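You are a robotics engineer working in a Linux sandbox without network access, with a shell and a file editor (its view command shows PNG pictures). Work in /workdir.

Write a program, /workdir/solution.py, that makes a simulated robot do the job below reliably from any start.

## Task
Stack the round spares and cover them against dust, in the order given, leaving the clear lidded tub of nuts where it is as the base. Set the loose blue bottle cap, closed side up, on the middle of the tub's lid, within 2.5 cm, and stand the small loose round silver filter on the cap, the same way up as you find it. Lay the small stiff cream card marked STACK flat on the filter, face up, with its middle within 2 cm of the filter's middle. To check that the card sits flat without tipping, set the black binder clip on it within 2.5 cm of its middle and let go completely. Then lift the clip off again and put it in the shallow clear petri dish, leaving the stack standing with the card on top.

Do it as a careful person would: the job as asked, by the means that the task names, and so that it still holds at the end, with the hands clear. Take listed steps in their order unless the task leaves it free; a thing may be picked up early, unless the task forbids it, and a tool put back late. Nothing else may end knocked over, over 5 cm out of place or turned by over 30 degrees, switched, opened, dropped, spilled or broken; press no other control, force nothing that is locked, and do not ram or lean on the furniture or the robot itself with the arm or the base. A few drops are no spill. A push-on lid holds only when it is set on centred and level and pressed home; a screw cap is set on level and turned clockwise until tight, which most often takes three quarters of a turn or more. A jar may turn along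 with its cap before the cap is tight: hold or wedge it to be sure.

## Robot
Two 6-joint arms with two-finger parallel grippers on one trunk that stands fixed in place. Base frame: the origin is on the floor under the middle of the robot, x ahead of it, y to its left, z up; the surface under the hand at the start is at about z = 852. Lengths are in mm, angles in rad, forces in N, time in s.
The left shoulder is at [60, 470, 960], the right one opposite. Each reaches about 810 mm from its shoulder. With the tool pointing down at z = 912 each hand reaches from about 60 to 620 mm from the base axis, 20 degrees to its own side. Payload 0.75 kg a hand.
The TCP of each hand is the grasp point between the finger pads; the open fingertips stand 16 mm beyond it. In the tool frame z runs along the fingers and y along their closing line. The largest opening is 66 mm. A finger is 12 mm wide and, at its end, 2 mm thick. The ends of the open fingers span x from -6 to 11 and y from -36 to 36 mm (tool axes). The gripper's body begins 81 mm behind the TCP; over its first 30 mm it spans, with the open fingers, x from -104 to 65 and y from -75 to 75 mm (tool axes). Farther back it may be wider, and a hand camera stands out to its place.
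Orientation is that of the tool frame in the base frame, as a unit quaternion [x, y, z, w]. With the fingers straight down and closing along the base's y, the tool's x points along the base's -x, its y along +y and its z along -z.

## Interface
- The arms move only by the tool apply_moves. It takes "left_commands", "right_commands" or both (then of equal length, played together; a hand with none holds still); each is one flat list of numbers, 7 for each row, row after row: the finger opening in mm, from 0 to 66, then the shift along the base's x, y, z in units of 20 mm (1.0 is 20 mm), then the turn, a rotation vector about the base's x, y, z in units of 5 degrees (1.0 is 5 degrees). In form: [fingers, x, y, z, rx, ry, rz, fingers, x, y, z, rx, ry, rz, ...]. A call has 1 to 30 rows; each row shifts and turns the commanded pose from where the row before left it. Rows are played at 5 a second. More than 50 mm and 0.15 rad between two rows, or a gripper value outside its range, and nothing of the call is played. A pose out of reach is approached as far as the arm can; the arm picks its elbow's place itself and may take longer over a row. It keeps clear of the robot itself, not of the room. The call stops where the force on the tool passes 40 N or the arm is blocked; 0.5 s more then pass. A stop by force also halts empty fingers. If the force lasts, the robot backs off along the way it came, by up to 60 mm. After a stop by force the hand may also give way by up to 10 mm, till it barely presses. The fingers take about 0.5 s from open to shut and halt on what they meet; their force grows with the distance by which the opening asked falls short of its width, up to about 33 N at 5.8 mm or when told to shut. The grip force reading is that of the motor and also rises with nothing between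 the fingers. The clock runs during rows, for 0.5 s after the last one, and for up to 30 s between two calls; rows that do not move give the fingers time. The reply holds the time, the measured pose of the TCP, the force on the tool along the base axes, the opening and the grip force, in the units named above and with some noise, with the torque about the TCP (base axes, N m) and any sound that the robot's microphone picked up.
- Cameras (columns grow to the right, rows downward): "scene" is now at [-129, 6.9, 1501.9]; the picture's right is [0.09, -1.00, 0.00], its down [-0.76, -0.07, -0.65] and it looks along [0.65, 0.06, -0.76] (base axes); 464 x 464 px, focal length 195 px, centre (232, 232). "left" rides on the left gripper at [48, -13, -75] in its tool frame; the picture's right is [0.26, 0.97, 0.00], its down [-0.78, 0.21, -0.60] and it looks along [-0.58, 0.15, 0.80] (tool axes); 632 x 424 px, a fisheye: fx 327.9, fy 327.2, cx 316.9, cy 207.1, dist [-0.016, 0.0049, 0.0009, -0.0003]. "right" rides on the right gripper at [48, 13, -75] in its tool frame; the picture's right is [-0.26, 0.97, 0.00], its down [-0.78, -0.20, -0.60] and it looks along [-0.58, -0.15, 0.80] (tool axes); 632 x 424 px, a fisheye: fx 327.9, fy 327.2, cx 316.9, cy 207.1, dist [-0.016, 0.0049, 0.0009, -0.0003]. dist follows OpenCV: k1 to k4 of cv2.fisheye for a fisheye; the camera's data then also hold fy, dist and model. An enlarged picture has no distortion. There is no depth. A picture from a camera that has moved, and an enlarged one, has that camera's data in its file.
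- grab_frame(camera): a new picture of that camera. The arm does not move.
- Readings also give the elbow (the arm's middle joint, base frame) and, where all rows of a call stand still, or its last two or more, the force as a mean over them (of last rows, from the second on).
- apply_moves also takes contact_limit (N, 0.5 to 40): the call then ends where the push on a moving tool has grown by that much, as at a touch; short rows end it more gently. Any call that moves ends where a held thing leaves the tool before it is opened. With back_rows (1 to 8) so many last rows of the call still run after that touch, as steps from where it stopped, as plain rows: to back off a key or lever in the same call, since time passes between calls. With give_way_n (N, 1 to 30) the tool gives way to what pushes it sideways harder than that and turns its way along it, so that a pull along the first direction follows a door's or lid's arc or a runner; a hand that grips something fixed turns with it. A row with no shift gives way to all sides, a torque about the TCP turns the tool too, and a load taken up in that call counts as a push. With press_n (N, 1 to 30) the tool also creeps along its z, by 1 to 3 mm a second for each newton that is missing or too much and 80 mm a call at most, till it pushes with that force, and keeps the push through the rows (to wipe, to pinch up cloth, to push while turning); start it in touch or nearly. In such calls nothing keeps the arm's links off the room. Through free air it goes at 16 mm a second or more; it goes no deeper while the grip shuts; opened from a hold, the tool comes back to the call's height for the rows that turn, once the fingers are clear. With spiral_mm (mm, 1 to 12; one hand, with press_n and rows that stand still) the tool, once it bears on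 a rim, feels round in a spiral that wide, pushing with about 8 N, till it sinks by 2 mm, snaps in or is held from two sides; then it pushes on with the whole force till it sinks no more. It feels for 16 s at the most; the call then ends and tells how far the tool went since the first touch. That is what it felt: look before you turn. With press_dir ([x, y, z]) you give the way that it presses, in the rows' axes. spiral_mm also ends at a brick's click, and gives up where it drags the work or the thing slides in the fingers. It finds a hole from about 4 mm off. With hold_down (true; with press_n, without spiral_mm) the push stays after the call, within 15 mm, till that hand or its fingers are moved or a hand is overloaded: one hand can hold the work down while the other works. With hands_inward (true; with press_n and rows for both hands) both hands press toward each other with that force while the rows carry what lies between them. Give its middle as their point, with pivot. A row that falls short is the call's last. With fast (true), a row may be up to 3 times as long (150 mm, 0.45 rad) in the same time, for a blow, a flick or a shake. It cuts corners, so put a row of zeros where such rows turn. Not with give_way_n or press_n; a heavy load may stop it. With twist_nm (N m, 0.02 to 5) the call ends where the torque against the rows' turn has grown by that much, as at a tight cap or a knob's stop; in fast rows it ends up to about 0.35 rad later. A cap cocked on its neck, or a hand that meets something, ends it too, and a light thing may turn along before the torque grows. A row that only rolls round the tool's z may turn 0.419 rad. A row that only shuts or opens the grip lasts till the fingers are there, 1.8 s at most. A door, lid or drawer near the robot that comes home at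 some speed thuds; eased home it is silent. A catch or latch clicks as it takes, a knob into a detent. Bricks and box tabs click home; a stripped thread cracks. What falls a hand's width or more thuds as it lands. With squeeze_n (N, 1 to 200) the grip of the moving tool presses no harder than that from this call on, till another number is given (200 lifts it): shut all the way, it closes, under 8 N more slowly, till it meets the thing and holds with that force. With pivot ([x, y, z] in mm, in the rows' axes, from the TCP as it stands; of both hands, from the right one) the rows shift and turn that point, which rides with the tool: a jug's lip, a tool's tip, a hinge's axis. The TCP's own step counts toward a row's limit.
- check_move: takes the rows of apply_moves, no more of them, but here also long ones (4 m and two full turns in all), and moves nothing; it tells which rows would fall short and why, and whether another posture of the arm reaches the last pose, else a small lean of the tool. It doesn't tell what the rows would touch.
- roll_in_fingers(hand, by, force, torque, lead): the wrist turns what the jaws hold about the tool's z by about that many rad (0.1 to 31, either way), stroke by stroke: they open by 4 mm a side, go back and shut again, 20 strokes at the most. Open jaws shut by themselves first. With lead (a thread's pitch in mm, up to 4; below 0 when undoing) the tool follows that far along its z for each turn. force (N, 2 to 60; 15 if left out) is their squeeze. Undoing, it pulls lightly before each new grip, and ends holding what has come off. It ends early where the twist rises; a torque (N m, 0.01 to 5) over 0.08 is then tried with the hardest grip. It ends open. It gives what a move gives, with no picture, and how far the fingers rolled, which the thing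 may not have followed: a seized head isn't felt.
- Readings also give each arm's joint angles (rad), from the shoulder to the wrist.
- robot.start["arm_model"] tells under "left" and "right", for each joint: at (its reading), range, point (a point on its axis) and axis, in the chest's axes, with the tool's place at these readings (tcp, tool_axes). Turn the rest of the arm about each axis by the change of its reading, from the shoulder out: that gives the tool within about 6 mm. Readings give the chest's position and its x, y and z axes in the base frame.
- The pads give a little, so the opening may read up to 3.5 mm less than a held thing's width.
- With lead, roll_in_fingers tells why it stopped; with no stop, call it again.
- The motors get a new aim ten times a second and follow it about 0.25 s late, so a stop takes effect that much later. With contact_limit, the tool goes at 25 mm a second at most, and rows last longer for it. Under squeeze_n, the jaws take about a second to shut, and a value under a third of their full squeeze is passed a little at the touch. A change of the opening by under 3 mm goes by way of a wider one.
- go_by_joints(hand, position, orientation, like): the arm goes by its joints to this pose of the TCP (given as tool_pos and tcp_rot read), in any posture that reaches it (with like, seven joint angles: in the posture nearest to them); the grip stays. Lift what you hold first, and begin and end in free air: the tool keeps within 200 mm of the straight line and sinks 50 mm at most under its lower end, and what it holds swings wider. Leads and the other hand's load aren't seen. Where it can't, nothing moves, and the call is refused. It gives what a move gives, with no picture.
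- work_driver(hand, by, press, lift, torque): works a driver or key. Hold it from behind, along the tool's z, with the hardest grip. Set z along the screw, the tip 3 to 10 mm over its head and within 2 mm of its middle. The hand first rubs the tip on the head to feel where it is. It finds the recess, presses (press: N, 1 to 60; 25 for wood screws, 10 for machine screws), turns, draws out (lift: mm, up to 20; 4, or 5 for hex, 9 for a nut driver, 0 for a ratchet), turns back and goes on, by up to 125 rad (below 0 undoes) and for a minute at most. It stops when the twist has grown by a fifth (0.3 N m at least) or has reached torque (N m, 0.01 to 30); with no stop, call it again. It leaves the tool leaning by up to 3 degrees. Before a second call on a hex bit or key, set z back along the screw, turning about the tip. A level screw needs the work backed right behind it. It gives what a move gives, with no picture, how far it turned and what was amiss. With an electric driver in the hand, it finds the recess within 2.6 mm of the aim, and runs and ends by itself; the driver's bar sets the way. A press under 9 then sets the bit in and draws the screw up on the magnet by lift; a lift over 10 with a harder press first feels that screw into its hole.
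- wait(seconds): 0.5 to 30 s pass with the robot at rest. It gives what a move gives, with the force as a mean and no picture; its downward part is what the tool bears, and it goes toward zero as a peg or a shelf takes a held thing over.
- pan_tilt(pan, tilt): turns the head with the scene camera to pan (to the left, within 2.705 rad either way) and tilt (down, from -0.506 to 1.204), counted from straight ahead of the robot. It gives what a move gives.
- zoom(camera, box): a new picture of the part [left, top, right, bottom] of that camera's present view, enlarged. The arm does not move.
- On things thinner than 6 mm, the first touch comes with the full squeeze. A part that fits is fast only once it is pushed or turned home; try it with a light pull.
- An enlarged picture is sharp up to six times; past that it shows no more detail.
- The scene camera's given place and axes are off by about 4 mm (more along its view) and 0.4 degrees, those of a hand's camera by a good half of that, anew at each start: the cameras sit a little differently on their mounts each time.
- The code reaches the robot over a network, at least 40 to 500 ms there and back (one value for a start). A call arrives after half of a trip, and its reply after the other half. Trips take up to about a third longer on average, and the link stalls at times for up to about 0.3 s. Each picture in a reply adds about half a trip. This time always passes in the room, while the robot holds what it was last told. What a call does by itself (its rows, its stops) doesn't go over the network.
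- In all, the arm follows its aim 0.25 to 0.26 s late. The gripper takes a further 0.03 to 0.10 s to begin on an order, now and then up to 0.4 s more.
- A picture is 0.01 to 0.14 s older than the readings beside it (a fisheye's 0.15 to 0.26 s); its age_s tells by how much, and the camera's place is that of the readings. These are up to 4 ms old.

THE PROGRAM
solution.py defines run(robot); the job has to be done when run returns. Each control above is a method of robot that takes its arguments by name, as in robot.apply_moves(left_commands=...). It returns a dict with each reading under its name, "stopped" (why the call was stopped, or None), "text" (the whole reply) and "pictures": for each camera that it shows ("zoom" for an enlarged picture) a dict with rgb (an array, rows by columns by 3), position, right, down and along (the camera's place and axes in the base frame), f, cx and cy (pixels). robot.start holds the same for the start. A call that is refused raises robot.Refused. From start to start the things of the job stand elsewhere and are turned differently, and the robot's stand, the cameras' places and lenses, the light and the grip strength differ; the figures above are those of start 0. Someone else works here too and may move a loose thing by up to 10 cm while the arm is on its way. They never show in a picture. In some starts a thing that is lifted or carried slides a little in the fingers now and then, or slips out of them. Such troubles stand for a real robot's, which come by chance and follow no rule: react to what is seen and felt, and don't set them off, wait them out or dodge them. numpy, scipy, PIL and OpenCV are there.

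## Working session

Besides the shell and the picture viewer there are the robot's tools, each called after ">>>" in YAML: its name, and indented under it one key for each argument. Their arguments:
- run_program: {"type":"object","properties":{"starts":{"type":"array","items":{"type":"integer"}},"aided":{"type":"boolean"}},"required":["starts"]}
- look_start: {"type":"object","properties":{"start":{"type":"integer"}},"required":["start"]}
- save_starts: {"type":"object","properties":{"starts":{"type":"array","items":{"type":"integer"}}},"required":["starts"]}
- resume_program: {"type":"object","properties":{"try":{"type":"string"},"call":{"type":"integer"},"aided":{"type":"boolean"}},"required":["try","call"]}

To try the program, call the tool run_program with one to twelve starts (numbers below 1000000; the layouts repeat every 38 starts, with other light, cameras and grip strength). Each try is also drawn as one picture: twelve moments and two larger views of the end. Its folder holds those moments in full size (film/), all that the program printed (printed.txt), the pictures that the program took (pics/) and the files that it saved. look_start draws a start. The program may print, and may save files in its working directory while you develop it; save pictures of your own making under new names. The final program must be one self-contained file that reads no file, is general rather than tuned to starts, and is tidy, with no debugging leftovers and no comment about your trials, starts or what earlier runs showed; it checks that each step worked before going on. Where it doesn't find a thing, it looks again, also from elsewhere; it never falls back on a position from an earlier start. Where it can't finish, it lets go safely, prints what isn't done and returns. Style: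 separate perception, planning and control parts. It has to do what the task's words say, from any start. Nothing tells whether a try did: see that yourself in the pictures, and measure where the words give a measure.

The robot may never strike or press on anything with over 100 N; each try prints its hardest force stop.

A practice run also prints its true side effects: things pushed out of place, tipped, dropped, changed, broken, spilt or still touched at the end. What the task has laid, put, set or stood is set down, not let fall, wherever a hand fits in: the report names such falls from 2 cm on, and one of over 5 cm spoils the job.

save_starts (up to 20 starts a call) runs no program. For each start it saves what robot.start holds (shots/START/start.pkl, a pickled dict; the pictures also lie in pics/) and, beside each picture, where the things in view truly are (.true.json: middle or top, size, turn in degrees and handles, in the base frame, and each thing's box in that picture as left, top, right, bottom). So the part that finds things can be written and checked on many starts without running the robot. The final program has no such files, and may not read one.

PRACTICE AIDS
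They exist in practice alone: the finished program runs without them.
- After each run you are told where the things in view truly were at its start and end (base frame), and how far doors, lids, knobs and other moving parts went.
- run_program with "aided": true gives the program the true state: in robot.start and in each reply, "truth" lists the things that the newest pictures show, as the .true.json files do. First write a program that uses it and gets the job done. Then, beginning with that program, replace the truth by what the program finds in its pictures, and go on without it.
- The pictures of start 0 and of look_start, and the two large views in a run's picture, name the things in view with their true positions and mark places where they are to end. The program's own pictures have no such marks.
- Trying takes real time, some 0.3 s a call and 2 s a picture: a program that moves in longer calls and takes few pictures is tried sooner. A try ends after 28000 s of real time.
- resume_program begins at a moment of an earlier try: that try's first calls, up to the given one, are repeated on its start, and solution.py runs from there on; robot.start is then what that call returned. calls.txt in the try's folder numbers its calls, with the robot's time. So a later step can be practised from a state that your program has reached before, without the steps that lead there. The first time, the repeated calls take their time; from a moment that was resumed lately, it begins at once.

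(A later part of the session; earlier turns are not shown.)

>>> run_program:
  starts: [1,2,3,6,10,13,19,20,25,27,29,33]
  aided: true

```text
start 1: the program ran to its end; ended at 418 s after 202 calls; force stops 0; side effects: none; picture: runs/015_start1/film.png
truly, at the start (base frame, mm): cap middle [600.0, 200.0, 865.0], turned -90.0 degrees; tub lid middle [635.0, 54.0, 973.0], turned 50.0 degrees; spare filter middle [392.0, 239.0, 863.0], turned -124.0 degrees; sample card middle [420.0, -255.0, 918.0], turned -90.0 degrees; binder clip middle [498.0, -122.0, 858.0], turned -145.0 degrees; weighing dish top [402.0, 94.0, 856.0], turned 49.0 degrees; read key middle [293.0, 755.0, 1128.0], slid to -0.0 (shut 0.0, open 2.0); span key middle [294.0, 792.0, 1128.0], slid to -0.0 (shut 0.0, open 2.0); pump button middle [274.0, 697.0, 1042.0], slid to -0.0 (shut 0.0, open 2.0); print button middle [275.0, 792.0, 1042.0], slid to -0.0 (shut 0.0, open 2.0); ignite key middle [295.0, 867.0, 1128.0], slid to -0.0 (shut 0.0, open 2.0); analyser lid middle [330.0, 882.0, 1181.0], turned to 183.5 degrees (shut 0.0, open 184.0); printer flap middle [273.0, 745.0, 985.0], turned to 0.0 degrees (shut 0.0, open 80.0); right lid latch middle [298.0, 635.0, 978.0], turned to 90.0 degrees (shut 0.0, open 90.0); power button middle [275.0, 763.0, 914.0], slid to -0.0 (shut 0.0, open 2.0); clip jaw middle [498.0, -123.0, 864.0], turned to -0.0 degrees (shut 0.0, open 35.0)
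truly, at the end (base frame, mm): cap middle [623.0, 61.0, 987.0], turned -83.0 degrees; tub lid middle [632.0, 57.0, 973.0], turned 49.0 degrees; spare filter middle [622.0, 60.0, 1011.0], turned -130.0 degrees; sample card middle [622.0, 60.0, 1023.0], turned -59.0 degrees; binder clip middle [400.0, 95.0, 862.0], turned -172.0 degrees; weighing dish top [401.0, 94.0, 856.0], turned 48.0 degrees; right lid latch middle [298.0, 635.0, 978.0], turned to 90.0 degrees (shut 0.0, open 90.0); box of nitrile gloves middle [420.0, -320.0, 885.0], turned -90.0 degrees; left toolbox latch middle [582.0, -439.0, 991.0], turned to -0.0 degrees (shut 0.0, open 100.0); printer flap middle [273.0, 745.0, 985.0], turned to 0.0 degrees (shut 0.0, open 80.0)
truly, parts that move: read key slides from 0 (shut) to 2 (open) mm: -0 at the start, -0 to -0 on the way, -0 at the end; span key slides from 0 (shut) to 2 (open) mm: -0 at the start, -0 to -0 on the way, -0 at the end; pump button slides from 0 (shut) to 2 (open) mm: -0 at the start, -0 to -0 on the way, -0 at the end; print button slides from 0 (shut) to 2 (open) mm: -0 at the start, -0 to -0 on the way, -0 at the end; ignite key slides from 0 (shut) to 2 (open) mm: -0 at the start, -0 to -0 on the way, -0 at the end; analyser lid turns from 0 (shut) to 184 (open) degrees: 183.5 at the start, 183.5 to 183.5 on the way, 183.5 at the end; printer flap turns from 0 (shut) to 80 (open) degrees: 0 at the start, 0 to 0 on the way, 0 at the end; right lid latch turns from 0 (shut) to 90 (open) degrees: 90 at the start, 90 to 90 on the way, 90 at the end
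the filter is not where it was; trying again
The stack stands with the card on top, and the clip is in the dish.

start 2: the program ran to its end; ended at 255 s after 131 calls; force stops 0; side effects: none; picture: runs/015_start2/film.png
truly, at the start (base frame, mm): cap middle [600.0, 250.0, 865.0], turned -90.0 degrees; tub lid middle [435.0, 42.0, 973.0], turned 167.0 degrees; spare filter middle [424.0, 308.0, 863.0], turned 78.0 degrees; sample card middle [420.0, -205.0, 918.0], turned -90.0 degrees; binder clip middle [481.0, -87.0, 858.0], turned 51.0 degrees; weighing dish top [454.0, 217.0, 856.0], turned 18.0 degrees; tub of tube nuts middle [435.0, 42.0, 911.0], turned 167.0 degrees; petri dish middle [454.0, 217.0, 859.0], turned 18.0 degrees; clip jaw middle [480.0, -86.0, 864.0], turned to -0.0 degrees (shut 0.0, open 35.0); box of nitrile gloves middle [420.0, -270.0, 885.0], turned -90.0 degrees; mains connector middle [554.0, -61.0, 860.0], turned 0.0 degrees; tool drawer middle [443.0, 220.0, 719.0], slid to 0.0 (shut 0.0, open 360.0); result slip middle [547.0, -290.0, 852.0], its own corners [[522.0, -210.0, 852.0], [522.0, -370.0, 852.0], [572.0, -370.0, 853.0], [572.0, -210.0, 852.0]], 100% lying open; left toolbox latch middle [582.0, -389.0, 991.0], turned to -0.0 degrees (shut 0.0, open 100.0); pen middle [587.0, -300.0, 857.0], turned -90.0 degrees; calibration record middle [662.0, -97.0, 852.0], its own corners [[588.0, 8.0, 852.0], [588.0, -202.0, 852.0], [736.0, -202.0, 852.0], [736.0, 8.0, 853.0]], 100% lying open
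truly, at the end (base frame, mm): cap middle [436.0, 43.0, 987.0], turned -127.0 degrees; tub lid middle [432.0, 45.0, 973.0], turned 167.0 degrees; spare filter middle [437.0, 42.0, 1011.0], turned 66.0 degrees; sample card middle [436.0, 42.0, 1023.0], turned -67.0 degrees; binder clip middle [481.0, -87.0, 858.0], turned 51.0 degrees; weighing dish top [454.0, 217.0, 856.0], turned 18.0 degrees; box of nitrile gloves middle [420.0, -270.0, 885.0], turned -90.0 degrees; left toolbox latch middle [582.0, -389.0, 991.0], turned to -0.0 degrees (shut 0.0, open 100.0); right lid latch middle [298.0, 685.0, 978.0], turned to 90.0 degrees (shut 0.0, open 90.0); petri dish middle [454.0, 217.0, 859.0], turned 18.0 degrees
truly, parts that move: clip jaw turns from 0 (shut) to 35 (open) degrees: -0 at the start, -0 to -0 on the way, -0 at the end; tool drawer slides from 0 (shut) to 360 (open) mm: 0 at the start, 0 to 0 on the way, 0 at the end; left toolbox latch turns from 0 (shut) to 100 (open) degrees: -0 at the start, -0 to -0 on the way, -0 at the end; right lid latch turns from 0 (shut) to 90 (open) degrees: 90 at the start, 90 to 90 on the way, 90 at the end
the filter is not where it was; trying again
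Stopped: no hand can bring the clip to the card
Not done: the clip on the card
Not done: the clip on the dish

start 3: the program ran to its end; ended at 353 s after 188 calls; force stops 0; side effects: none; picture: runs/015_start3/film.png
truly, at the start (base frame, mm): cap middle [600.0, 200.0, 865.0], turned -90.0 degrees; tub lid middle [559.0, 75.0, 973.0], turned -123.0 degrees; spare filter middle [415.0, 253.0, 863.0], turned -10.0 degrees; sample card middle [420.0, -255.0, 918.0], turned -90.0 degrees; binder clip middle [424.0, -162.0, 858.0], turned 40.0 degrees; weighing dish top [404.0, 91.0, 856.0], turned 143.0 degrees; read key middle [293.0, 755.0, 1128.0], slid to -0.0 (shut 0.0, open 2.0); span key middle [293.0, 793.0, 1128.0], slid to -0.0 (shut 0.0, open 2.0); pump button middle [273.0, 698.0, 1042.0], slid to -0.0 (shut 0.0, open 2.0); print button middle [275.0, 793.0, 1042.0], slid to -0.0 (shut 0.0, open 2.0); ignite key middle [295.0, 867.0, 1128.0], slid to -0.0 (shut 0.0, open 2.0); analyser lid middle [330.0, 882.0, 1181.0], turned to 183.5 degrees (shut 0.0, open 184.0); printer flap middle [272.0, 746.0, 985.0], turned to 0.0 degrees (shut 0.0, open 80.0); right lid latch middle [297.0, 635.0, 978.0], turned to 90.0 degrees (shut 0.0, open 90.0); heater switch middle [297.0, 932.0, 1134.0], turned to -11.0 degrees (shut -11.0, open 11.0); clip jaw middle [423.0, -161.0, 864.0], turned to -0.0 degrees (shut 0.0, open 35.0)
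truly, at the end (base frame, mm): cap middle [556.0, 75.0, 987.0], turned -88.0 degrees; tub lid middle [557.0, 77.0, 973.0], turned -123.0 degrees; spare filter middle [554.0, 73.0, 1011.0], turned -51.0 degrees; sample card middle [552.0, 74.0, 1023.0], turned -69.0 degrees; binder clip middle [412.0, 89.0, 862.0], turned 75.0 degrees; weighing dish top [398.0, 93.0, 856.0], turned 142.0 degrees; right lid latch middle [297.0, 635.0, 978.0], turned to 90.0 degrees (shut 0.0, open 90.0); box of nitrile gloves middle [420.0, -320.0, 885.0], turned -90.0 degrees; left toolbox latch middle [582.0, -439.0, 991.0], turned to -0.0 degrees (shut 0.0, open 100.0); printer flap middle [272.0, 746.0, 985.0], turned to 0.0 degrees (shut 0.0, open 80.0)
truly, parts that move: read key slides from 0 (shut) to 2 (open) mm: -0 at the start, -0 to -0 on the way, -0 at the end; span key slides from 0 (shut) to 2 (open) mm: -0 at the start, -0 to -0 on the way, -0 at the end; pump button slides from 0 (shut) to 2 (open) mm: -0 at the start, -0 to -0 on the way, -0 at the end; print button slides from 0 (shut) to 2 (open) mm: -0 at the start, -0 to -0 on the way, -0 at the end; ignite key slides from 0 (shut) to 2 (open) mm: -0 at the start, -0 to -0 on the way, -0 at the end; analyser lid turns from 0 (shut) to 184 (open) degrees: 183.5 at the start, 183.5 to 183.5 on the way, 183.5 at the end; printer flap turns from 0 (shut) to 80 (open) degrees: 0 at the start, 0 to 0 on the way, 0 at the end; right lid latch turns from 0 (shut) to 90 (open) degrees: 90 at the start, 90 to 90 on the way, 90 at the end
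The stack stands with the card on top, and the clip is in the dish.

start 6: the program ran to its end; ended at 493 s after 242 calls; force stops 1, the hardest at 40 N; side effects: none; picture: runs/015_start6/film.png
truly, at the start (base frame, mm): cap middle [650.0, 200.0, 865.0], turned -90.0 degrees; tub lid middle [657.0, 83.0, 973.0], turned 62.0 degrees; spare filter middle [392.0, 195.0, 863.0], turned 98.0 degrees; sample card middle [470.0, -255.0, 918.0], turned -90.0 degrees; binder clip middle [545.0, -152.0, 858.0], turned 172.0 degrees; weighing dish top [495.0, 4.0, 856.0], turned -49.0 degrees; pump button middle [324.0, 697.0, 1042.0], slid to -0.0 (shut 0.0, open 2.0); print button middle [325.0, 792.0, 1042.0], slid to -0.0 (shut 0.0, open 2.0); right lid latch middle [348.0, 635.0, 978.0], turned to 90.0 degrees (shut 0.0, open 90.0); printer flap middle [323.0, 745.0, 985.0], turned to 0.0 degrees (shut 0.0, open 80.0); analyser lid middle [380.0, 882.0, 1181.0], turned to 183.5 degrees (shut 0.0, open 184.0); power button middle [325.0, 763.0, 914.0], slid to -0.0 (shut 0.0, open 2.0); box of nitrile gloves middle [470.0, -320.0, 885.0], turned -90.0 degrees; petri dish middle [495.0, 4.0, 859.0], turned -49.0 degrees; clip jaw middle [545.0, -152.0, 864.0], turned to -0.0 degrees (shut 0.0, open 35.0); dust cap middle [321.0, 896.0, 916.0], turned -91.0 degrees
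truly, at the end (base frame, mm): cap middle [642.0, 92.0, 987.0], turned -76.0 degrees; tub lid middle [653.0, 85.0, 973.0], turned 62.0 degrees; spare filter middle [641.0, 92.0, 1011.0], turned 141.0 degrees; sample card middle [639.0, 92.0, 1023.0], turned -68.0 degrees; binder clip middle [503.0, 1.0, 862.0], turned 75.0 degrees; weighing dish top [495.0, 5.0, 856.0], turned -49.0 degrees; right lid latch middle [348.0, 635.0, 978.0], turned to 90.0 degrees (shut 0.0, open 90.0); box of nitrile gloves middle [470.0, -320.0, 885.0], turned -90.0 degrees; left toolbox latch middle [632.0, -439.0, 991.0], turned to -0.0 degrees (shut 0.0, open 100.0); printer flap middle [323.0, 745.0, 985.0], turned to 0.0 degrees (shut 0.0, open 80.0)
truly, parts that move: pump button slides from 0 (shut) to 2 (open) mm: -0 at the start, -0 to -0 on the way, -0 at the end; print button slides from 0 (shut) to 2 (open) mm: -0 at the start, -0 to -0 on the way, -0 at the end; right lid latch turns from 0 (shut) to 90 (open) degrees: 90 at the start, 90 to 90 on the way, 90 at the end; printer flap turns from 0 (shut) to 80 (open) degrees: 0 at the start, 0 to 0 on the way, 0 at the end; analyser lid turns from 0 (shut) to 184 (open) degrees: 183.5 at the start, 183.5 to 183.5 on the way, 183.5 at the end; power button slides from 0 (shut) to 2 (open) mm: -0 at the start, -0 to -0 on the way, -0 at the end; clip jaw turns from 0 (shut) to 35 (open) degrees: -0 at the start, -0 to -0 on the way, -0 at the end; left toolbox latch turns from 0 (shut) to 100 (open) degrees: -0 at the start, -0 to -0 on the way, -0 at the end
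the left arm was stopped: stopped in row 3 (left hand): the force on the tool passed its limit at 40 N (the readings are from after the stop); the commanded pose is now the measured one; trying again
The stack stands with the card on top, and the clip is in the dish.

start 10: the program ran to its end; ended at 410 s after 225 calls; force stops 0; side effects: none; picture: runs/015_start10/film.png
truly, at the start (base frame, mm): cap middle [550.0, 250.0, 865.0], turned -90.0 degrees; tub lid middle [617.0, 95.0, 973.0], turned -118.0 degrees; spare filter middle [457.0, 140.0, 863.0], turned 115.0 degrees; sample card middle [370.0, -205.0, 918.0], turned -90.0 degrees; binder clip middle [389.0, -108.0, 858.0], turned -60.0 degrees; weighing dish top [274.0, 181.0, 856.0], turned 143.0 degrees; pump button middle [224.0, 747.0, 1042.0], slid to -0.0 (shut 0.0, open 2.0); print button middle [225.0, 842.0, 1042.0], slid to -0.0 (shut 0.0, open 2.0); right lid latch middle [248.0, 685.0, 978.0], turned to 90.0 degrees (shut 0.0, open 90.0); printer flap middle [223.0, 795.0, 985.0], turned to 0.0 degrees (shut 0.0, open 80.0); analyser lid middle [280.0, 932.0, 1181.0], turned to 183.5 degrees (shut 0.0, open 184.0); clip jaw middle [390.0, -108.0, 864.0], turned to -0.0 degrees (shut 0.0, open 35.0); box of nitrile gloves middle [370.0, -270.0, 885.0], turned -90.0 degrees; power button middle [225.0, 813.0, 914.0], slid to -0.0 (shut 0.0, open 2.0); mains connector middle [504.0, -61.0, 860.0], turned 0.0 degrees; dust cap middle [221.0, 946.0, 916.0], turned -91.0 degrees
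truly, at the end (base frame, mm): cap middle [619.0, 96.0, 987.0], turned -119.0 degrees; tub lid middle [614.0, 96.0, 973.0], turned -117.0 degrees; spare filter middle [619.0, 96.0, 1011.0], turned 93.0 degrees; sample card middle [618.0, 96.0, 1023.0], turned -60.0 degrees; binder clip middle [273.0, 182.0, 862.0], turned 7.0 degrees; weighing dish top [274.0, 181.0, 856.0], turned 143.0 degrees; left toolbox latch middle [532.0, -389.0, 991.0], turned to -0.0 degrees (shut 0.0, open 100.0); box of nitrile gloves middle [370.0, -270.0, 885.0], turned -90.0 degrees; right lid latch middle [248.0, 685.0, 978.0], turned to 90.0 degrees (shut 0.0, open 90.0); clip jaw middle [273.0, 183.0, 868.0], turned to -0.0 degrees (shut 0.0, open 35.0); mains adaptor middle [504.0, -436.0, 873.0], turned -90.0 degrees; petri dish middle [274.0, 181.0, 859.0], turned 143.0 degrees; toolbox lid middle [629.0, -510.0, 1020.0], turned to -0.0 degrees (shut 0.0, open 105.0); right toolbox latch middle [542.0, -629.0, 991.0], turned to -0.0 degrees (shut 0.0, open 100.0); result slip middle [497.0, -290.0, 852.0], its own corners [[472.0, -210.0, 852.0], [472.0, -370.0, 852.0], [522.0, -370.0, 853.0], [522.0, -210.0, 852.0]], 100% lying open; toolbox handle middle [648.0, -509.0, 1033.0], turned to -0.0 degrees (shut 0.0, open 95.0)
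truly, parts that move: pump button slides from 0 (shut) to 2 (open) mm: -0 at the start, -0 to -0 on the way, -0 at the end; print button slides from 0 (shut) to 2 (open) mm: -0 at the start, -0 to -0 on the way, -0 at the end; right lid latch turns from 0 (shut) to 90 (open) degrees: 90 at the start, 90 to 90 on the way, 90 at the end; printer flap turns from 0 (shut) to 80 (open) degrees: 0 at the start, 0 to 0 on the way, 0 at the end; analyser lid turns from 0 (shut) to 184 (open) degrees: 183.5 at the start, 183.5 to 183.5 on the way, 183.5 at the end; clip jaw turns from 0 (shut) to 35 (open) degrees: -0 at the start, -0 to -0 on the way, -0 at the end; power button slides from 0 (shut) to 2 (open) mm: -0 at the start, -0 to -0 on the way, -0 at the end; left toolbox latch turns from 0 (shut) to 100 (open) degrees: -0 at the start, -0 to -0 on the way, -0 at the end
The stack stands with the card on top, and the clip is in the dish.

start 13: the program ran to its end; ended at 534 s after 248 calls; force stops 0; side effects: record sheet was pushed out of place; picture: runs/015_start13/film.png
truly, at the start (base frame, mm): cap middle [550.0, 250.0, 865.0], turned -90.0 degrees; tub lid middle [622.0, 99.0, 973.0], turned -3.0 degrees; spare filter middle [453.0, 388.0, 863.0], turned 23.0 degrees; sample card middle [370.0, -205.0, 918.0], turned -90.0 degrees; binder clip middle [420.0, -95.0, 858.0], turned 139.0 degrees; weighing dish top [412.0, -5.0, 856.0], turned 104.0 degrees; clip jaw middle [419.0, -96.0, 864.0], turned to -0.0 degrees (shut 0.0, open 35.0); petri dish middle [412.0, -5.0, 859.0], turned 104.0 degrees; box of nitrile gloves middle [370.0, -270.0, 885.0], turned -90.0 degrees; mains connector middle [504.0, -61.0, 860.0],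 turned 0.0 degrees; tub of tube nuts middle [622.0, 99.0, 911.0], turned -3.0 degrees; tube nut middle [607.0, 111.0, 862.0], turned 43.0 degrees; tube nut middle [606.0, 88.0, 862.0], turned 66.0 degrees; tool drawer middle [393.0, 220.0, 719.0], slid to 0.0 (shut 0.0, open 360.0); result slip middle [497.0, -290.0, 852.0], its own corners [[472.0, -210.0, 852.0], [472.0, -370.0, 852.0], [522.0, -370.0, 853.0], [522.0, -210.0, 852.0]], 100% lying open; tube nut middle [627.0, 81.0, 862.0], turned 89.0 degrees
truly, at the end (base frame, mm): cap middle [619.0, 100.0, 987.0], turned -120.0 degrees; tub lid middle [617.0, 101.0, 973.0], turned -3.0 degrees; spare filter middle [623.0, 101.0, 1011.0], turned -28.0 degrees; sample card middle [618.0, 103.0, 1023.0], turned -68.0 degrees; binder clip middle [420.0, -14.0, 862.0], turned 68.0 degrees; weighing dish top [409.0, -12.0, 856.0], turned 104.0 degrees; left toolbox latch middle [532.0, -389.0, 991.0], turned to -0.0 degrees (shut 0.0, open 100.0); box of nitrile gloves middle [370.0, -270.0, 885.0], turned -90.0 degrees; right lid latch middle [248.0, 685.0, 978.0], turned to 90.0 degrees (shut 0.0, open 90.0); mains adaptor middle [504.0, -436.0, 873.0], turned -90.0 degrees; toolbox lid middle [629.0, -510.0, 1020.0], turned to -0.0 degrees (shut 0.0, open 105.0); right toolbox latch middle [542.0, -629.0, 991.0], turned to -0.0 degrees (shut 0.0, open 100.0); result slip middle [497.0, -290.0, 852.0], its own corners [[472.0, -210.0, 852.0], [472.0, -370.0, 852.0], [522.0, -370.0, 853.0], [522.0, -210.0, 852.0]], 100% lying open; toolbox handle middle [648.0, -509.0, 1033.0], turned to -0.0 degrees (shut 0.0, open 95.0); pen middle [537.0, -300.0, 857.0], turned -90.0 degrees; adaptor connector middle [490.0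, -555.0, 860.0], turned -90.0 degrees
truly, parts that move: clip jaw turns from 0 (shut) to 35 (open) degrees: -0 at the start, -0 to -0 on the way, -0 at the end; tool drawer slides from 0 (shut) to 360 (open) mm: 0 at the start, 0 to 0 on the way, 0 at the end; right lid latch turns from 0 (shut) to 90 (open) degrees: 90 at the start, 90 to 90 on the way, 90 at the end; left toolbox latch turns from 0 (shut) to 100 (open) degrees: -0 at the start, -0 to -0 on the way, -0 at the end; toolbox lid turns from 0 (shut) to 105 (open) degrees: -0 at the start, -0 to -0 on the way, -0 at the end; right toolbox latch turns from 0 (shut) to 100 (open) degrees: -0 at the start, -0 to -0 on the way, -0 at the end; toolbox handle turns from 0 (shut) to 95 (open) degrees: -0 at the start, -0 to -0 on the way, -0 at the end
the fingers did not close on the clip; trying again
The stack stands with the card on top, and the clip is in the dish.

start 19: the program ran to its end; ended at 416 s after 204 calls; force stops 0; side effects: none; picture: runs/015_start19/film.png
truly, at the start (base frame, mm): cap middle [600.0, 250.0, 865.0], turned -90.0 degrees; tub lid middle [677.0, 127.0, 973.0], turned -168.0 degrees; spare filter middle [531.0, 305.0, 863.0], turned -85.0 degrees; sample card middle [420.0, -205.0, 918.0], turned -90.0 degrees; binder clip middle [476.0, -68.0, 858.0], turned -23.0 degrees; weighing dish top [447.0, 173.0, 856.0], turned 20.0 degrees; box of nitrile gloves middle [420.0, -270.0, 885.0], turned -90.0 degrees; petri dish middle [447.0, 173.0, 859.0], turned 20.0 degrees; clip jaw middle [476.0, -68.0, 864.0], turned to -0.0 degrees (shut 0.0, open 35.0); mains connector middle [554.0, -61.0, 860.0], turned 0.0 degrees; result slip middle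 [547.0, -290.0, 852.0], its own corners [[522.0, -210.0, 852.0], [522.0, -370.0, 852.0], [572.0, -370.0, 853.0], [572.0, -210.0, 852.0]], 100% lying open; left toolbox latch middle [582.0, -389.0, 991.0], turned to -0.0 degrees (shut 0.0, open 100.0); tool drawer middle [443.0, 220.0, 719.0], slid to 0.0 (shut 0.0, open 360.0); pen middle [587.0, -300.0, 857.0], turned -90.0 degrees; tub of tube nuts middle [677.0, 127.0, 911.0], turned -168.0 degrees
truly, at the end (base frame, mm): cap middle [664.0, 135.0, 987.0], turned -123.0 degrees; tub lid middle [675.0, 128.0, 973.0], turned -168.0 degrees; spare filter middle [665.0, 133.0, 1011.0], turned -68.0 degrees; sample card middle [664.0, 133.0, 1023.0], turned -60.0 degrees; binder clip middle [453.0, 167.0, 862.0], turned 31.0 degrees; weighing dish top [447.0, 173.0, 856.0], turned 20.0 degrees; left toolbox latch middle [582.0, -389.0, 991.0], turned to -0.0 degrees (shut 0.0, open 100.0); box of nitrile gloves middle [420.0, -270.0, 885.0], turned -90.0 degrees; right lid latch middle [298.0, 685.0, 978.0], turned to 90.0 degrees (shut 0.0, open 90.0); mains adaptor middle [554.0, -436.0, 873.0], turned -90.0 degrees; clip jaw middle [452.0, 167.0, 868.0], turned to -0.0 degrees (shut 0.0, open 35.0); petri dish middle [447.0, 173.0, 859.0], turned 20.0 degrees
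truly, parts that move: clip jaw turns from 0 (shut) to 35 (open) degrees: -0 at the start, -0 to -0 on the way, -0 at the end; left toolbox latch turns from 0 (shut) to 100 (open) degrees: -0 at the start, -0 to -0 on the way, -0 at the end; tool drawer slides from 0 (shut) to 360 (open) mm: 0 at the start, 0 to 0 on the way, 0 at the end; right lid latch turns from 0 (shut) to 90 (open) degrees: 90 at the start, 90 to 90 on the way, 90 at the end; toolbox lid turns from 0 (shut) to 105 (open) degrees: -0 at the start, -0 to -0 on the way, -0 at the end; toolbox handle turns from 0 (shut) to 95 (open) degrees: -0 at the start, -0 to -0 on the way, -0 at the end
The stack stands with the card on top, and the clip is in the dish.

start 20: the program ran to its end; ended at 490 s after 229 calls; force stops 0; side effects: none; picture: runs/015_start20/film.png
truly, at the start (base frame, mm): cap middle [550.0, 250.0, 865.0], turned -90.0 degrees; tub lid middle [509.0, 110.0, 973.0], turned -41.0 degrees; spare filter middle [313.0, 334.0, 863.0], turned 132.0 degrees; sample card middle [370.0, -205.0, 918.0], turned -90.0 degrees; binder clip middle [419.0, -109.0, 858.0], turned 106.0 degrees; weighing dish top [319.0, -18.0, 856.0], turned 170.0 degrees; pump button middle [223.0, 747.0, 1042.0], slid to -0.0 (shut 0.0, open 2.0); span key middle [243.0, 842.0, 1128.0], slid to -0.0 (shut 0.0, open 2.0); print button middle [225.0, 842.0, 1042.0], slid to -0.0 (shut 0.0, open 2.0); right lid latch middle [248.0, 685.0, 978.0], turned to 90.0 degrees (shut 0.0, open 90.0); printer flap middle [222.0, 795.0, 985.0], turned to 0.0 degrees (shut 0.0, open 80.0); analyser lid middle [280.0, 932.0, 1181.0], turned to 183.5 degrees (shut 0.0, open 184.0); petri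 dish middle [319.0, -18.0, 859.0], turned 170.0 degrees; clip jaw middle [419.0, -109.0, 864.0], turned to -0.0 degrees (shut 0.0, open 35.0); power button middle [225.0, 813.0, 914.0], slid to -0.0 (shut 0.0, open 2.0); box of nitrile gloves middle [370.0, -270.0, 885.0], turned -90.0 degrees
truly, at the end (base frame, mm): cap middle [510.0, 110.0, 987.0], turned -90.0 degrees; tub lid middle [508.0, 111.0, 973.0], turned -41.0 degrees; spare filter middle [510.0, 112.0, 1011.0], turned 115.0 degrees; sample card middle [511.0, 111.0, 1023.0], turned -61.0 degrees; binder clip middle [312.0, -16.0, 862.0], turned -117.0 degrees; weighing dish top [317.0, -18.0, 856.0], turned 170.0 degrees; left toolbox latch middle [532.0, -389.0, 991.0], turned to -0.0 degrees (shut 0.0, open 100.0); box of nitrile gloves middle [370.0, -270.0, 885.0], turned -90.0 degrees; mains adaptor middle [504.0, -436.0, 873.0], turned -90.0 degrees; toolbox lid middle [629.0, -510.0, 1020.0], turned to -0.0 degrees (shut 0.0, open 105.0); tube cap middle [588.0, 518.0, 953.0], turned -90.0 degrees; right toolbox latch middle [542.0, -629.0, 991.0], turned to -0.0 degrees (shut 0.0, open 100.0); toolbox handle middle [648.0, -509.0, 1033.0], turned to -0.0 degrees (shut 0.0, open 95.0); result slip middle [497.0, -290.0, 852.0], its own corners [[472.0, -210.0, 852.0], [472.0, -370.0, 852.0], [522.0, -370.0, 853.0], [522.0, -210.0, 852.0]], 100% lying open; pen middle [537.0, -300.0, 857.0], turned -90.0 degrees
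truly, parts that move: pump button slides from 0 (shut) to 2 (open) mm: -0 at the start, -0 to -0 on the way, -0 at the end; span key slides from 0 (shut) to 2 (open) mm: -0 at the start, -0 to -0 on the way, -0 at the end; print button slides from 0 (shut) to 2 (open) mm: -0 at the start, -0 to -0 on the way, -0 at the end; right lid latch turns from 0 (shut) to 90 (open) degrees: 90 at the start, 90 to 90 on the way, 90 at the end; printer flap turns from 0 (shut) to 80 (open) degrees: 0 at the start, 0 to 0 on the way, 0 at the end; analyser lid turns from 0 (shut) to 184 (open) degrees: 183.5 at the start, 183.5 to 183.5 on the way, 183.5 at the end; clip jaw turns from 0 (shut) to 35 (open) degrees: -0 at the start, -0 to -0 on the way, -0 at the end; power button slides from 0 (shut) to 2 (open) mm: -0 at the start, -0 to -0 on the way, -0 at the end
The stack stands with the card on top, and the clip is in the dish.

start 25: the program ran to its end; ended at 500 s after 228 calls; force stops 0; side effects: none; picture: runs/015_start25/film.png
truly, at the start (base frame, mm): cap middle [600.0, 250.0, 865.0], turned -90.0 degrees; tub lid middle [478.0, 150.0, 973.0], turned 14.0 degrees; spare filter middle [512.0, 255.0, 863.0], turned 2.0 degrees; sample card middle [420.0, -205.0, 918.0], turned -90.0 degrees; binder clip middle [553.0, -185.0, 858.0], turned 173.0 degrees; weighing dish top [425.0, 16.0, 856.0], turned 167.0 degrees; tub of tube nuts middle [478.0, 150.0, 911.0], turned 14.0 degrees; box of nitrile gloves middle [420.0, -270.0, 885.0], turned -90.0 degrees; petri dish middle [425.0, 16.0, 859.0], turned 167.0 degrees; clip jaw middle [553.0, -185.0, 864.0], turned to -0.0 degrees (shut 0.0, open 35.0); mains connector middle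 [554.0, -61.0, 860.0], turned 0.0 degrees; result slip middle [547.0, -290.0, 852.0], its own corners [[522.0, -210.0, 852.0], [522.0, -370.0, 852.0], [572.0, -370.0, 853.0], [572.0, -210.0, 852.0]], 100% lying open; tool drawer middle [443.0, 220.0, 719.0], slid to 0.0 (shut 0.0, open 360.0); pen middle [587.0, -300.0, 857.0], turned -90.0 degrees
truly, at the end (base frame, mm): cap middle [478.0, 148.0, 987.0], turned -97.0 degrees; tub lid middle [477.0, 151.0, 973.0], turned 14.0 degrees; spare filter middle [477.0, 149.0, 1011.0], turned 2.0 degrees; sample card middle [476.0, 149.0, 1023.0], turned -75.0 degrees; binder clip middle [433.0, 17.0, 862.0], turned 90.0 degrees; weighing dish top [425.0, 16.0, 856.0], turned 167.0 degrees; box of nitrile gloves middle [420.0, -270.0, 885.0], turned -90.0 degrees; left toolbox latch middle [582.0, -389.0, 991.0], turned to -0.0 degrees (shut 0.0, open 100.0); right lid latch middle [298.0, 685.0, 978.0], turned to 90.0 degrees (shut 0.0, open 90.0); tub of tube nuts middle [477.0, 151.0, 911.0], turned 14.0 degrees; mains adaptor middle [554.0, -436.0, 873.0], turned -90.0 degrees
truly, parts that move: clip jaw turns from 0 (shut) to 35 (open) degrees: -0 at the start, -0 to -0 on the way, -0 at the end; tool drawer slides from 0 (shut) to 360 (open) mm: 0 at the start, 0 to 0 on the way, 0 at the end; right lid latch turns from 0 (shut) to 90 (open) degrees: 90 at the start, 90 to 90 on the way, 90 at the end; left toolbox latch turns from 0 (shut) to 100 (open) degrees: -0 at the start, -0 to -0 on the way, -0 at the end
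The stack stands with the card on top, and the clip is in the dish.

start 27: the program ran to its end; ended at 561 s after 286 calls; force stops 4, the hardest at 40 N; side effects: none; picture: runs/015_start27/film.png
truly, at the start (base frame, mm): cap middle [600.0, 250.0, 865.0], turned -90.0 degrees; tub lid middle [661.0, 86.0, 973.0], turned -65.0 degrees; spare filter middle [487.0, 218.0, 863.0], turned -175.0 degrees; sample card middle [420.0, -205.0, 918.0], turned -90.0 degrees; binder clip middle [507.0, -60.0, 858.0], turned -82.0 degrees; weighing dish top [486.0, 39.0, 856.0], turned 141.0 degrees; pump button middle [274.0, 747.0, 1042.0], slid to -0.0 (shut 0.0, open 2.0); right lid latch middle [298.0, 685.0, 978.0], turned to 90.0 degrees (shut 0.0, open 90.0); printer flap middle [273.0, 795.0, 985.0], turned to 0.0 degrees (shut 0.0, open 80.0); print button middle [275.0, 842.0, 1042.0], slid to -0.0 (shut 0.0, open 2.0); ignite key middle [295.0, 917.0, 1128.0], slid to -0.0 (shut 0.0, open 2.0); power button middle [275.0, 813.0, 914.0], slid to -0.0 (shut 0.0, open 2.0); analyser lid middle [330.0, 932.0, 1181.0], turned to 183.5 degrees (shut 0.0, open 184.0); box of nitrile gloves middle [420.0, -270.0, 885.0], turned -90.0 degrees; heater switch middle [297.0, 982.0, 1134.0], turned to -11.0 degrees (shut -11.0, open 11.0); clip jaw middle [507.0, -60.0, 864.0], turned to -0.0 degrees (shut 0.0, open 35.0)
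truly, at the end (base frame, mm): cap middle [649.0, 94.0, 987.0], turned -91.0 degrees; tub lid middle [658.0, 88.0, 973.0], turned -65.0 degrees; spare filter middle [647.0, 96.0, 1011.0], turned 162.0 degrees; sample card middle [642.0, 97.0, 1023.0], turned -61.0 degrees; binder clip middle [486.0, 41.0, 862.0], turned -168.0 degrees; weighing dish top [486.0, 39.0, 856.0], turned 141.0 degrees; box of nitrile gloves middle [420.0, -270.0, 885.0], turned -90.0 degrees; left toolbox latch middle [582.0, -389.0, 991.0], turned to -0.0 degrees (shut 0.0, open 100.0); right lid latch middle [298.0, 685.0, 978.0], turned to 90.0 degrees (shut 0.0, open 90.0); mains adaptor middle [554.0, -436.0, 873.0], turned -90.0 degrees
truly, parts that move: pump button slides from 0 (shut) to 2 (open) mm: -0 at the start, -0 to -0 on the way, -0 at the end; right lid latch turns from 0 (shut) to 90 (open) degrees: 90 at the start, 90 to 90 on the way, 90 at the end; printer flap turns from 0 (shut) to 80 (open) degrees: 0 at the start, 0 to 0 on the way, 0 at the end; print button slides from 0 (shut) to 2 (open) mm: -0 at the start, -0 to -0 on the way, -0 at the end; ignite key slides from 0 (shut) to 2 (open) mm: -0 at the start, -0 to -0 on the way, -0 at the end; power button slides from 0 (shut) to 2 (open) mm: -0 at the start, -0 to -0 on the way, -0 at the end; analyser lid turns from 0 (shut) to 184 (open) degrees: 183.5 at the start, 183.5 to 183.5 on the way, 183.5 at the end; heater switch turns from -11 (shut) to 11 (open) degrees: -11 at the start, -11 to -11 on the way, -11 at the end
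the left arm was stopped: stopped in row 4 (left hand): the force on the tool passed its limit at 40 N (the readings are from after the stop); the commanded pose is now the measured one; trying again
the left arm was stopped: stopped in row 3 (left hand): the force on the tool passed its limit at 40 N (the readings are from after the stop); the commanded pose is now the measured one; trying again
the left arm was stopped: stopped in row 3 (left hand): the force on the tool passed its limit at 40 N (the readings are from after the stop); the commanded pose is now the measured one; trying again
the left arm was stopped: stopped in row 11 (left hand): the held thing left the tool; the commanded pose is now the measured one; trying again
the clip has slipped out of the fingers; trying again
the clip could not be set on the card as it was held; trying again
the left arm was stopped: stopped in row 6 (left hand): the force on the tool passed its limit at 40 N (the readings are from after the stop); the commanded pose is now the measured one; trying again
The stack stands with the card on top, and the clip is in the dish.

start 29: the program ran to its end; ended at 494 s after 258 calls; force stops 0; side effects: none; picture: runs/015_start29/film.png
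truly, at the start (base frame, mm): cap middle [600.0, 250.0, 865.0], turned -90.0 degrees; tub lid middle [575.0, 80.0, 973.0], turned -98.0 degrees; spare filter middle [520.0, 207.0, 863.0], turned -65.0 degrees; sample card middle [420.0, -205.0, 918.0], turned -90.0 degrees; binder clip middle [481.0, -116.0, 858.0], turned -65.0 degrees; weighing dish top [430.0, 3.0, 856.0], turned 58.0 degrees; read key middle [293.0, 805.0, 1128.0], slid to -0.0 (shut 0.0, open 2.0); pump button middle [274.0, 747.0, 1042.0], slid to -0.0 (shut 0.0, open 2.0); span key middle [294.0, 842.0, 1128.0], slid to -0.0 (shut 0.0, open 2.0); zero key middle [294.0, 879.0, 1128.0], slid to -0.0 (shut 0.0, open 2.0); right lid latch middle [298.0, 685.0, 978.0], turned to 90.0 degrees (shut 0.0, open 90.0); print button middle [275.0, 842.0, 1042.0], slid to -0.0 (shut 0.0, open 2.0); printer flap middle [273.0, 795.0, 985.0], turned to 0.0 degrees (shut 0.0, open 80.0); ignite key middle [295.0, 917.0, 1128.0], slid to -0.0 (shut 0.0, open 2.0); box of nitrile gloves middle [420.0, -270.0, 885.0], turned -90.0 degrees; analyser lid middle [330.0, 932.0, 1181.0], turned to 183.5 degrees (shut 0.0, open 184.0)
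truly, at the end (base frame, mm): cap middle [575.0, 81.0, 987.0], turned -82.0 degrees; tub lid middle [572.0, 83.0, 973.0], turned -97.0 degrees; spare filter middle [574.0, 83.0, 1011.0], turned -30.0 degrees; sample card middle [573.0, 82.0, 1023.0], turned -50.0 degrees; binder clip middle [426.0, 6.0, 862.0], turned -113.0 degrees; weighing dish top [430.0, 3.0, 856.0], turned 58.0 degrees; box of nitrile gloves middle [420.0, -270.0, 885.0], turned -90.0 degrees; left toolbox latch middle [582.0, -389.0, 991.0], turned to -0.0 degrees (shut 0.0, open 100.0); right lid latch middle [298.0, 685.0, 978.0], turned to 90.0 degrees (shut 0.0, open 90.0); mains adaptor middle [554.0, -436.0, 873.0], turned -90.0 degrees
truly, parts that move: read key slides from 0 (shut) to 2 (open) mm: -0 at the start, -0 to -0 on the way, -0 at the end; pump button slides from 0 (shut) to 2 (open) mm: -0 at the start, -0 to -0 on the way, -0 at the end; span key slides from 0 (shut) to 2 (open) mm: -0 at the start, -0 to -0 on the way, -0 at the end; zero key slides from 0 (shut) to 2 (open) mm: -0 at the start, -0 to -0 on the way, -0 at the end; right lid latch turns from 0 (shut) to 90 (open) degrees: 90 at the start, 90 to 90 on the way, 90 at the end; print button slides from 0 (shut) to 2 (open) mm: -0 at the start, -0 to -0 on the way, -0 at the end; printer flap turns from 0 (shut) to 80 (open) degrees: 0 at the start, 0 to 0 on the way, 0 at the end; ignite key slides from 0 (shut) to 2 (open) mm: -0 at the start, -0 to -0 on the way, -0 at the end
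the left arm was stopped: stopped in row 10 (left hand): the held thing left the tool; the commanded pose is now the measured one; trying again
the filter has slipped out of the fingers; trying again
The stack stands with the card on top, and the clip is in the dish.

start 33: the program ran to its end; ended at 430 s after 231 calls; force stops 0; side effects: none; picture: runs/015_start33/film.png
truly, at the start (base frame, mm): cap middle [650.0, 300.0, 865.0], turned -90.0 degrees; tub lid middle [661.0, 153.0, 973.0], turned -80.0 degrees; spare filter middle [388.0, 259.0, 863.0], turned 64.0 degrees; sample card middle [470.0, -155.0, 918.0], turned -90.0 degrees; binder clip middle [499.0, -21.0, 858.0], turned 129.0 degrees; weighing dish top [378.0, 83.0, 856.0], turned 3.0 degrees; right lid latch middle [348.0, 735.0, 978.0], turned to 90.0 degrees (shut 0.0, open 90.0); read key middle [343.0, 855.0, 1128.0], slid to -0.0 (shut 0.0, open 2.0); printer flap middle [322.0, 845.0, 985.0], turned to 0.0 degrees (shut 0.0, open 80.0); petri dish middle [378.0, 83.0, 859.0], turned 3.0 degrees; clip jaw middle [498.0, -22.0, 864.0], turned to -0.0 degrees (shut 0.0, open 35.0); box of nitrile gloves middle [470.0, -220.0, 885.0], turned -90.0 degrees; analyser lid middle [380.0, 982.0, 1181.0], turned to 183.5 degrees (shut 0.0, open 184.0); dust cap middle [320.0, 996.0, 916.0], turned -91.0 degrees; mains connector middle [604.0, -11.0, 860.0], turned 0.0 degrees; right fuse cap middle [323.0, 1034.0, 915.0], turned -91.0 degrees
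truly, at the end (base frame, mm): cap middle [659.0, 154.0, 987.0], turned -90.0 degrees; tub lid middle [660.0, 154.0, 973.0], turned -80.0 degrees; spare filter middle [657.0, 155.0, 1011.0], turned 101.0 degrees; sample card middle [658.0, 156.0, 1023.0], turned -66.0 degrees; binder clip middle [389.0, 86.0, 862.0], turned 75.0 degrees; weighing dish top [379.0, 89.0, 856.0], turned 3.0 degrees; box of nitrile gloves middle [470.0, -220.0, 885.0], turned -90.0 degrees; left toolbox latch middle [632.0, -339.0, 991.0], turned to -0.0 degrees (shut 0.0, open 100.0); right lid latch middle [348.0, 735.0, 978.0], turned to 90.0 degrees (shut 0.0, open 90.0)
truly, parts that move: right lid latch turns from 0 (shut) to 90 (open) degrees: 90 at the start, 90 to 90 on the way, 90 at the end; read key slides from 0 (shut) to 2 (open) mm: -0 at the start, -0 to -0 on the way, -0 at the end; printer flap turns from 0 (shut) to 80 (open) degrees: 0 at the start, 0 to 0 on the way, 0 at the end; clip jaw turns from 0 (shut) to 35 (open) degrees: -0 at the start, -0 to -0 on the way, -0 at the end; analyser lid turns from 0 (shut) to 184 (open) degrees: 183.5 at the start, 183.5 to 183.5 on the way, 183.5 at the end; left toolbox latch turns from 0 (shut) to 100 (open) degrees: -0 at the start, -0 to -0 on the way, -0 at the end; tool drawer slides from 0 (shut) to 360 (open) mm: 0 at the start, 0 to 0 on the way, 0 at the end; toolbox lid turns from 0 (shut) to 105 (open) degrees: -0 at the start, -0 to -0 on the way, -0 at the end
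The stack stands with the card on top, and the clip is in the dish.
```

```bash
cd /workdir/runs; tail -7 015_start2/log.txt | cut -c1-200; echo == 13; sed -n '/DONE card filter/,$p' 015_start13/log.txt | sed -E "s/\) \('card'.*//" | cut -c1-170 | head -75
```

```text
[129 t254 v40] TRUE done ('card', ([436.0, 42.0, 1023.0], -67.0, 0, [1022.0, 1023.0])) ('filter', ([437.0, 42.0, 1011.0], 66.0, 0, [1000.0, 1022.0]))
[130 t254 v41] scene clip 0.67 [ 0.16 -0.12  0.  ] 0.16
[131 t254 v42] scene card 0.75 [-0.01 -0.05  0.  ] -0.05
[131 t254 v42] plan clip inf
[131 t254 v42] relay left inf None
[131 t254 v42] TROUBLE no hand can bring the clip to the card
[131 t254 v42] cpu 42.68
== 13
[128 t282 v35] DONE card filter
[128 t282 v35] TRUE done ('card', ([619.0, 103.0, 1023.0], -69.0, 0, [1022.0, 1023.0])) ('filter', ([623.0, 100.0, 1011.0], -28.0, 0, [1000.0, 1022.0]))
[129 t282 v36] scene clip 0.43 [-0.07 -0.22  0.  ] -1.18
[130 t282 v37] scene card 0.83 [-0.07 -0.01  0.  ] 0.04
[130 t282 v37] plan clip inf
[130 t282 v37] relay right 4.36 [353.85  98.04 852.29]
[133 t292 v38] close clip 0.32 [-5.6  -0.97 -0.04] 2.24
[140 t306 v38] settle 1.16
[141 t306 v39] close clip 0.41 [-3.08  0.93 -2.33] -0.66
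[142 t310 v39] eased [1.32 3.51 6.85]
[145 t316 v39] dipped [-1.25 -0.29  6.86]
[146 t318 v39] width 1.90
[147 t320 v39] MISHAP the fingers did not close on the clip
[148 t320 v40] TRUE mishap ('clip', ([420.0, -95.0, 858.0], 139.0, 0, [852.0, 864.0])
[151 t331 v41] scene clip 0.23 [ 0.67 -0.18  0.  ] -1.04
[152 t331 v41] search clip scene [(np.float64(0.48), [420.0, -94.0, 852.0]), (np.float64(0.25), [651.0, -88.0, 852.0]), (np.float64(0.24), [655.0, -69.0, 852.0])]
[153 t331 v42] scene card 0.83 [-0.07 -0.03  0.  ] -0.09
[153 t331 v42] plan clip inf
[153 t331 v42] relay right 5.28 [353.75 -81.36 852.29]
[155 t340 v43] close clip 0.79 [-0.25 -0.2   0.15] 0.91
[159 t348 v43] settle 1.27
[160 t348 v44] close clip 0.77 [-0.18 -0.06  0.39] 0.00
[161 t352 v44] eased [-0.58  0.15  2.02]
[164 t356 v44] dipped [-0.35  0.27  2.05]
[165 t358 v44] width 25.40
[168 t363 v45] TRUE lifted ('clip', ([416.0, -95.0, 899.0], 139.0, 1, [892.0, 906.0])
[169 t363 v46] held clip 0.69 [ 0.01  0.74 -0.3 ] [ 0.19 -0.13 -0.16] 25.70
[171 t371 v47] held clip 0.65 [-0.19  0.59 -0.51] [-0.03 -0.05  0.06] 25.70
[174 t377 v47] settle 0.10
[175 t377 v48] held clip 0.71 [-0.13  0.1   0.28] [-0.01 -0.08 -0.02] 25.70
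[176 t381 v48] eased [-0.79  0.27  0.43]
[177 t381 v49] TRUE down ('clip', ([352.0, -82.0, 858.0], 56.0, 0, [852.0, 864.0])
[181 t392 v50] scene clip 0.76 [-2.07  1.83  0.  ] -0.96
[182 t392 v51] scene card 0.82 [-0. -0.  0.] 0.02
[182 t392 v51] plan clip 2.11
[185 t401 v52] close clip 0.80 [-0.98  2.15 -0.83] 1.26
[186 t404 v52] settle 0.92
[187 t404 v53] close clip 0.67 [ 0.08 -0.16  0.  ] -1.86
[188 t410 v53] eased [ 1.84 -0.31  0.85]
[190 t413 v53] dipped [-0.89  1.45 -0.98]
[191 t415 v53] width 25.40
[194 t421 v54] TRUE lifted ('clip', ([351.0, -78.0, 900.0], 57.0, 4, [893.0, 908.0])
[195 t421 v55] held clip 0.44 [0.27 1.78 1.2 ] [ 1.08 -0.61  0.34] 25.40
[195 t421 v55] place clip 1.93
[197 t428 v56] close card 0.64 [ 0.93 -1.38  0.59] -0.11
[198 t428 v57] held clip 0.62 [ 0.07  0.56 -0.13] [ 0.07  0.05 -0.62] 25.40
[199 t433 v57] settle 1.19
[200 t433 v58] close card 0.64 [-4.08  2.98  2.51] -0.05
[201 t433 v59] held clip 0.61 [-0.04 -0.14  0.69] [ 0.03  0.01 -0.31] 25.40
[202 t438 v59] eased [-1.24  1.11  1.31]
[203 t438 v60] TRUE down ('clip', ([630.0, 98.0, 1029.0], 54.0, 1, [1022.0, 1035.0])
[207 t450 v61] scene clip 0.64 [2.57 0.68 0.  ] 4.02
[207 t450 v61] DONE clip card
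[207 t450 v61] TRUE done ('clip', ([629.0, 98.0, 1029.0], 55.0, 0, [1022.0, 1035.0])
[208 t450 v62] scene clip 0.61 [0.09 0.07 0.  ] -0.28
[209 t450 v63] scene card 0.76 [-1.29  0.15  0.  ] 0.51
[210 t450 v64] scene dish 0.61 [ 0.1  -0.17  0.  ] 0.00
[210 t450 v64] plan clip 1.77
[212 t459 v65] close clip 0.77 [-4.06  0.41  3.36] -1.32
[220 t473 v65] settle 2.54
[221 t473 v66] close clip 0.68 [0.33 0.08 0.08] -0.05
[222 t478 v66] eased [-1.88  2.65 -0.01]
[225 t483 v66] dipped [-0.87  0.26 -1.35]
[226 t485 v66] width 25.70
[229 t490 v67] TRUE lifted ('clip', ([627.0, 105.0, 1071.0], 54.0, 4, [1063.0, 1078.0])
[230 t490 v68] held clip 0.57 [-2.25  4.04  0.52] [ 0.31 -1.56 -0.06] 25.70
[230 t490 v68] place clip 1.27
[233 t500 v69] close dish 0.67 [ 2.44  1.34 -1.28] 0.00
[234 t500 v70] held clip 0.44 [ 1.19 -0.45 -0.76] [0.12 0.37 0.31] 25.70
[238 t510 v70] settle 1.03
[239 t510 v71] close dish 0.56 [-1.65 -0.55  0.01] 0.00
[240 t510 v72] held clip 0.62 [-0.99  0.35  0.89] [ 0.08 -0.41  0.03] 25.70
[241 t516 v72] eased [ 2.72 -0.2   1.97]
[242 t516 v73] TRUE down ('clip', ([422.0, -8.0, 862.0], 68.0, 0, [856.0, 868.0])
[247 t533 v74] scene clip 0.76 [ 3.59 -6.93  0.  ] 0.41
```

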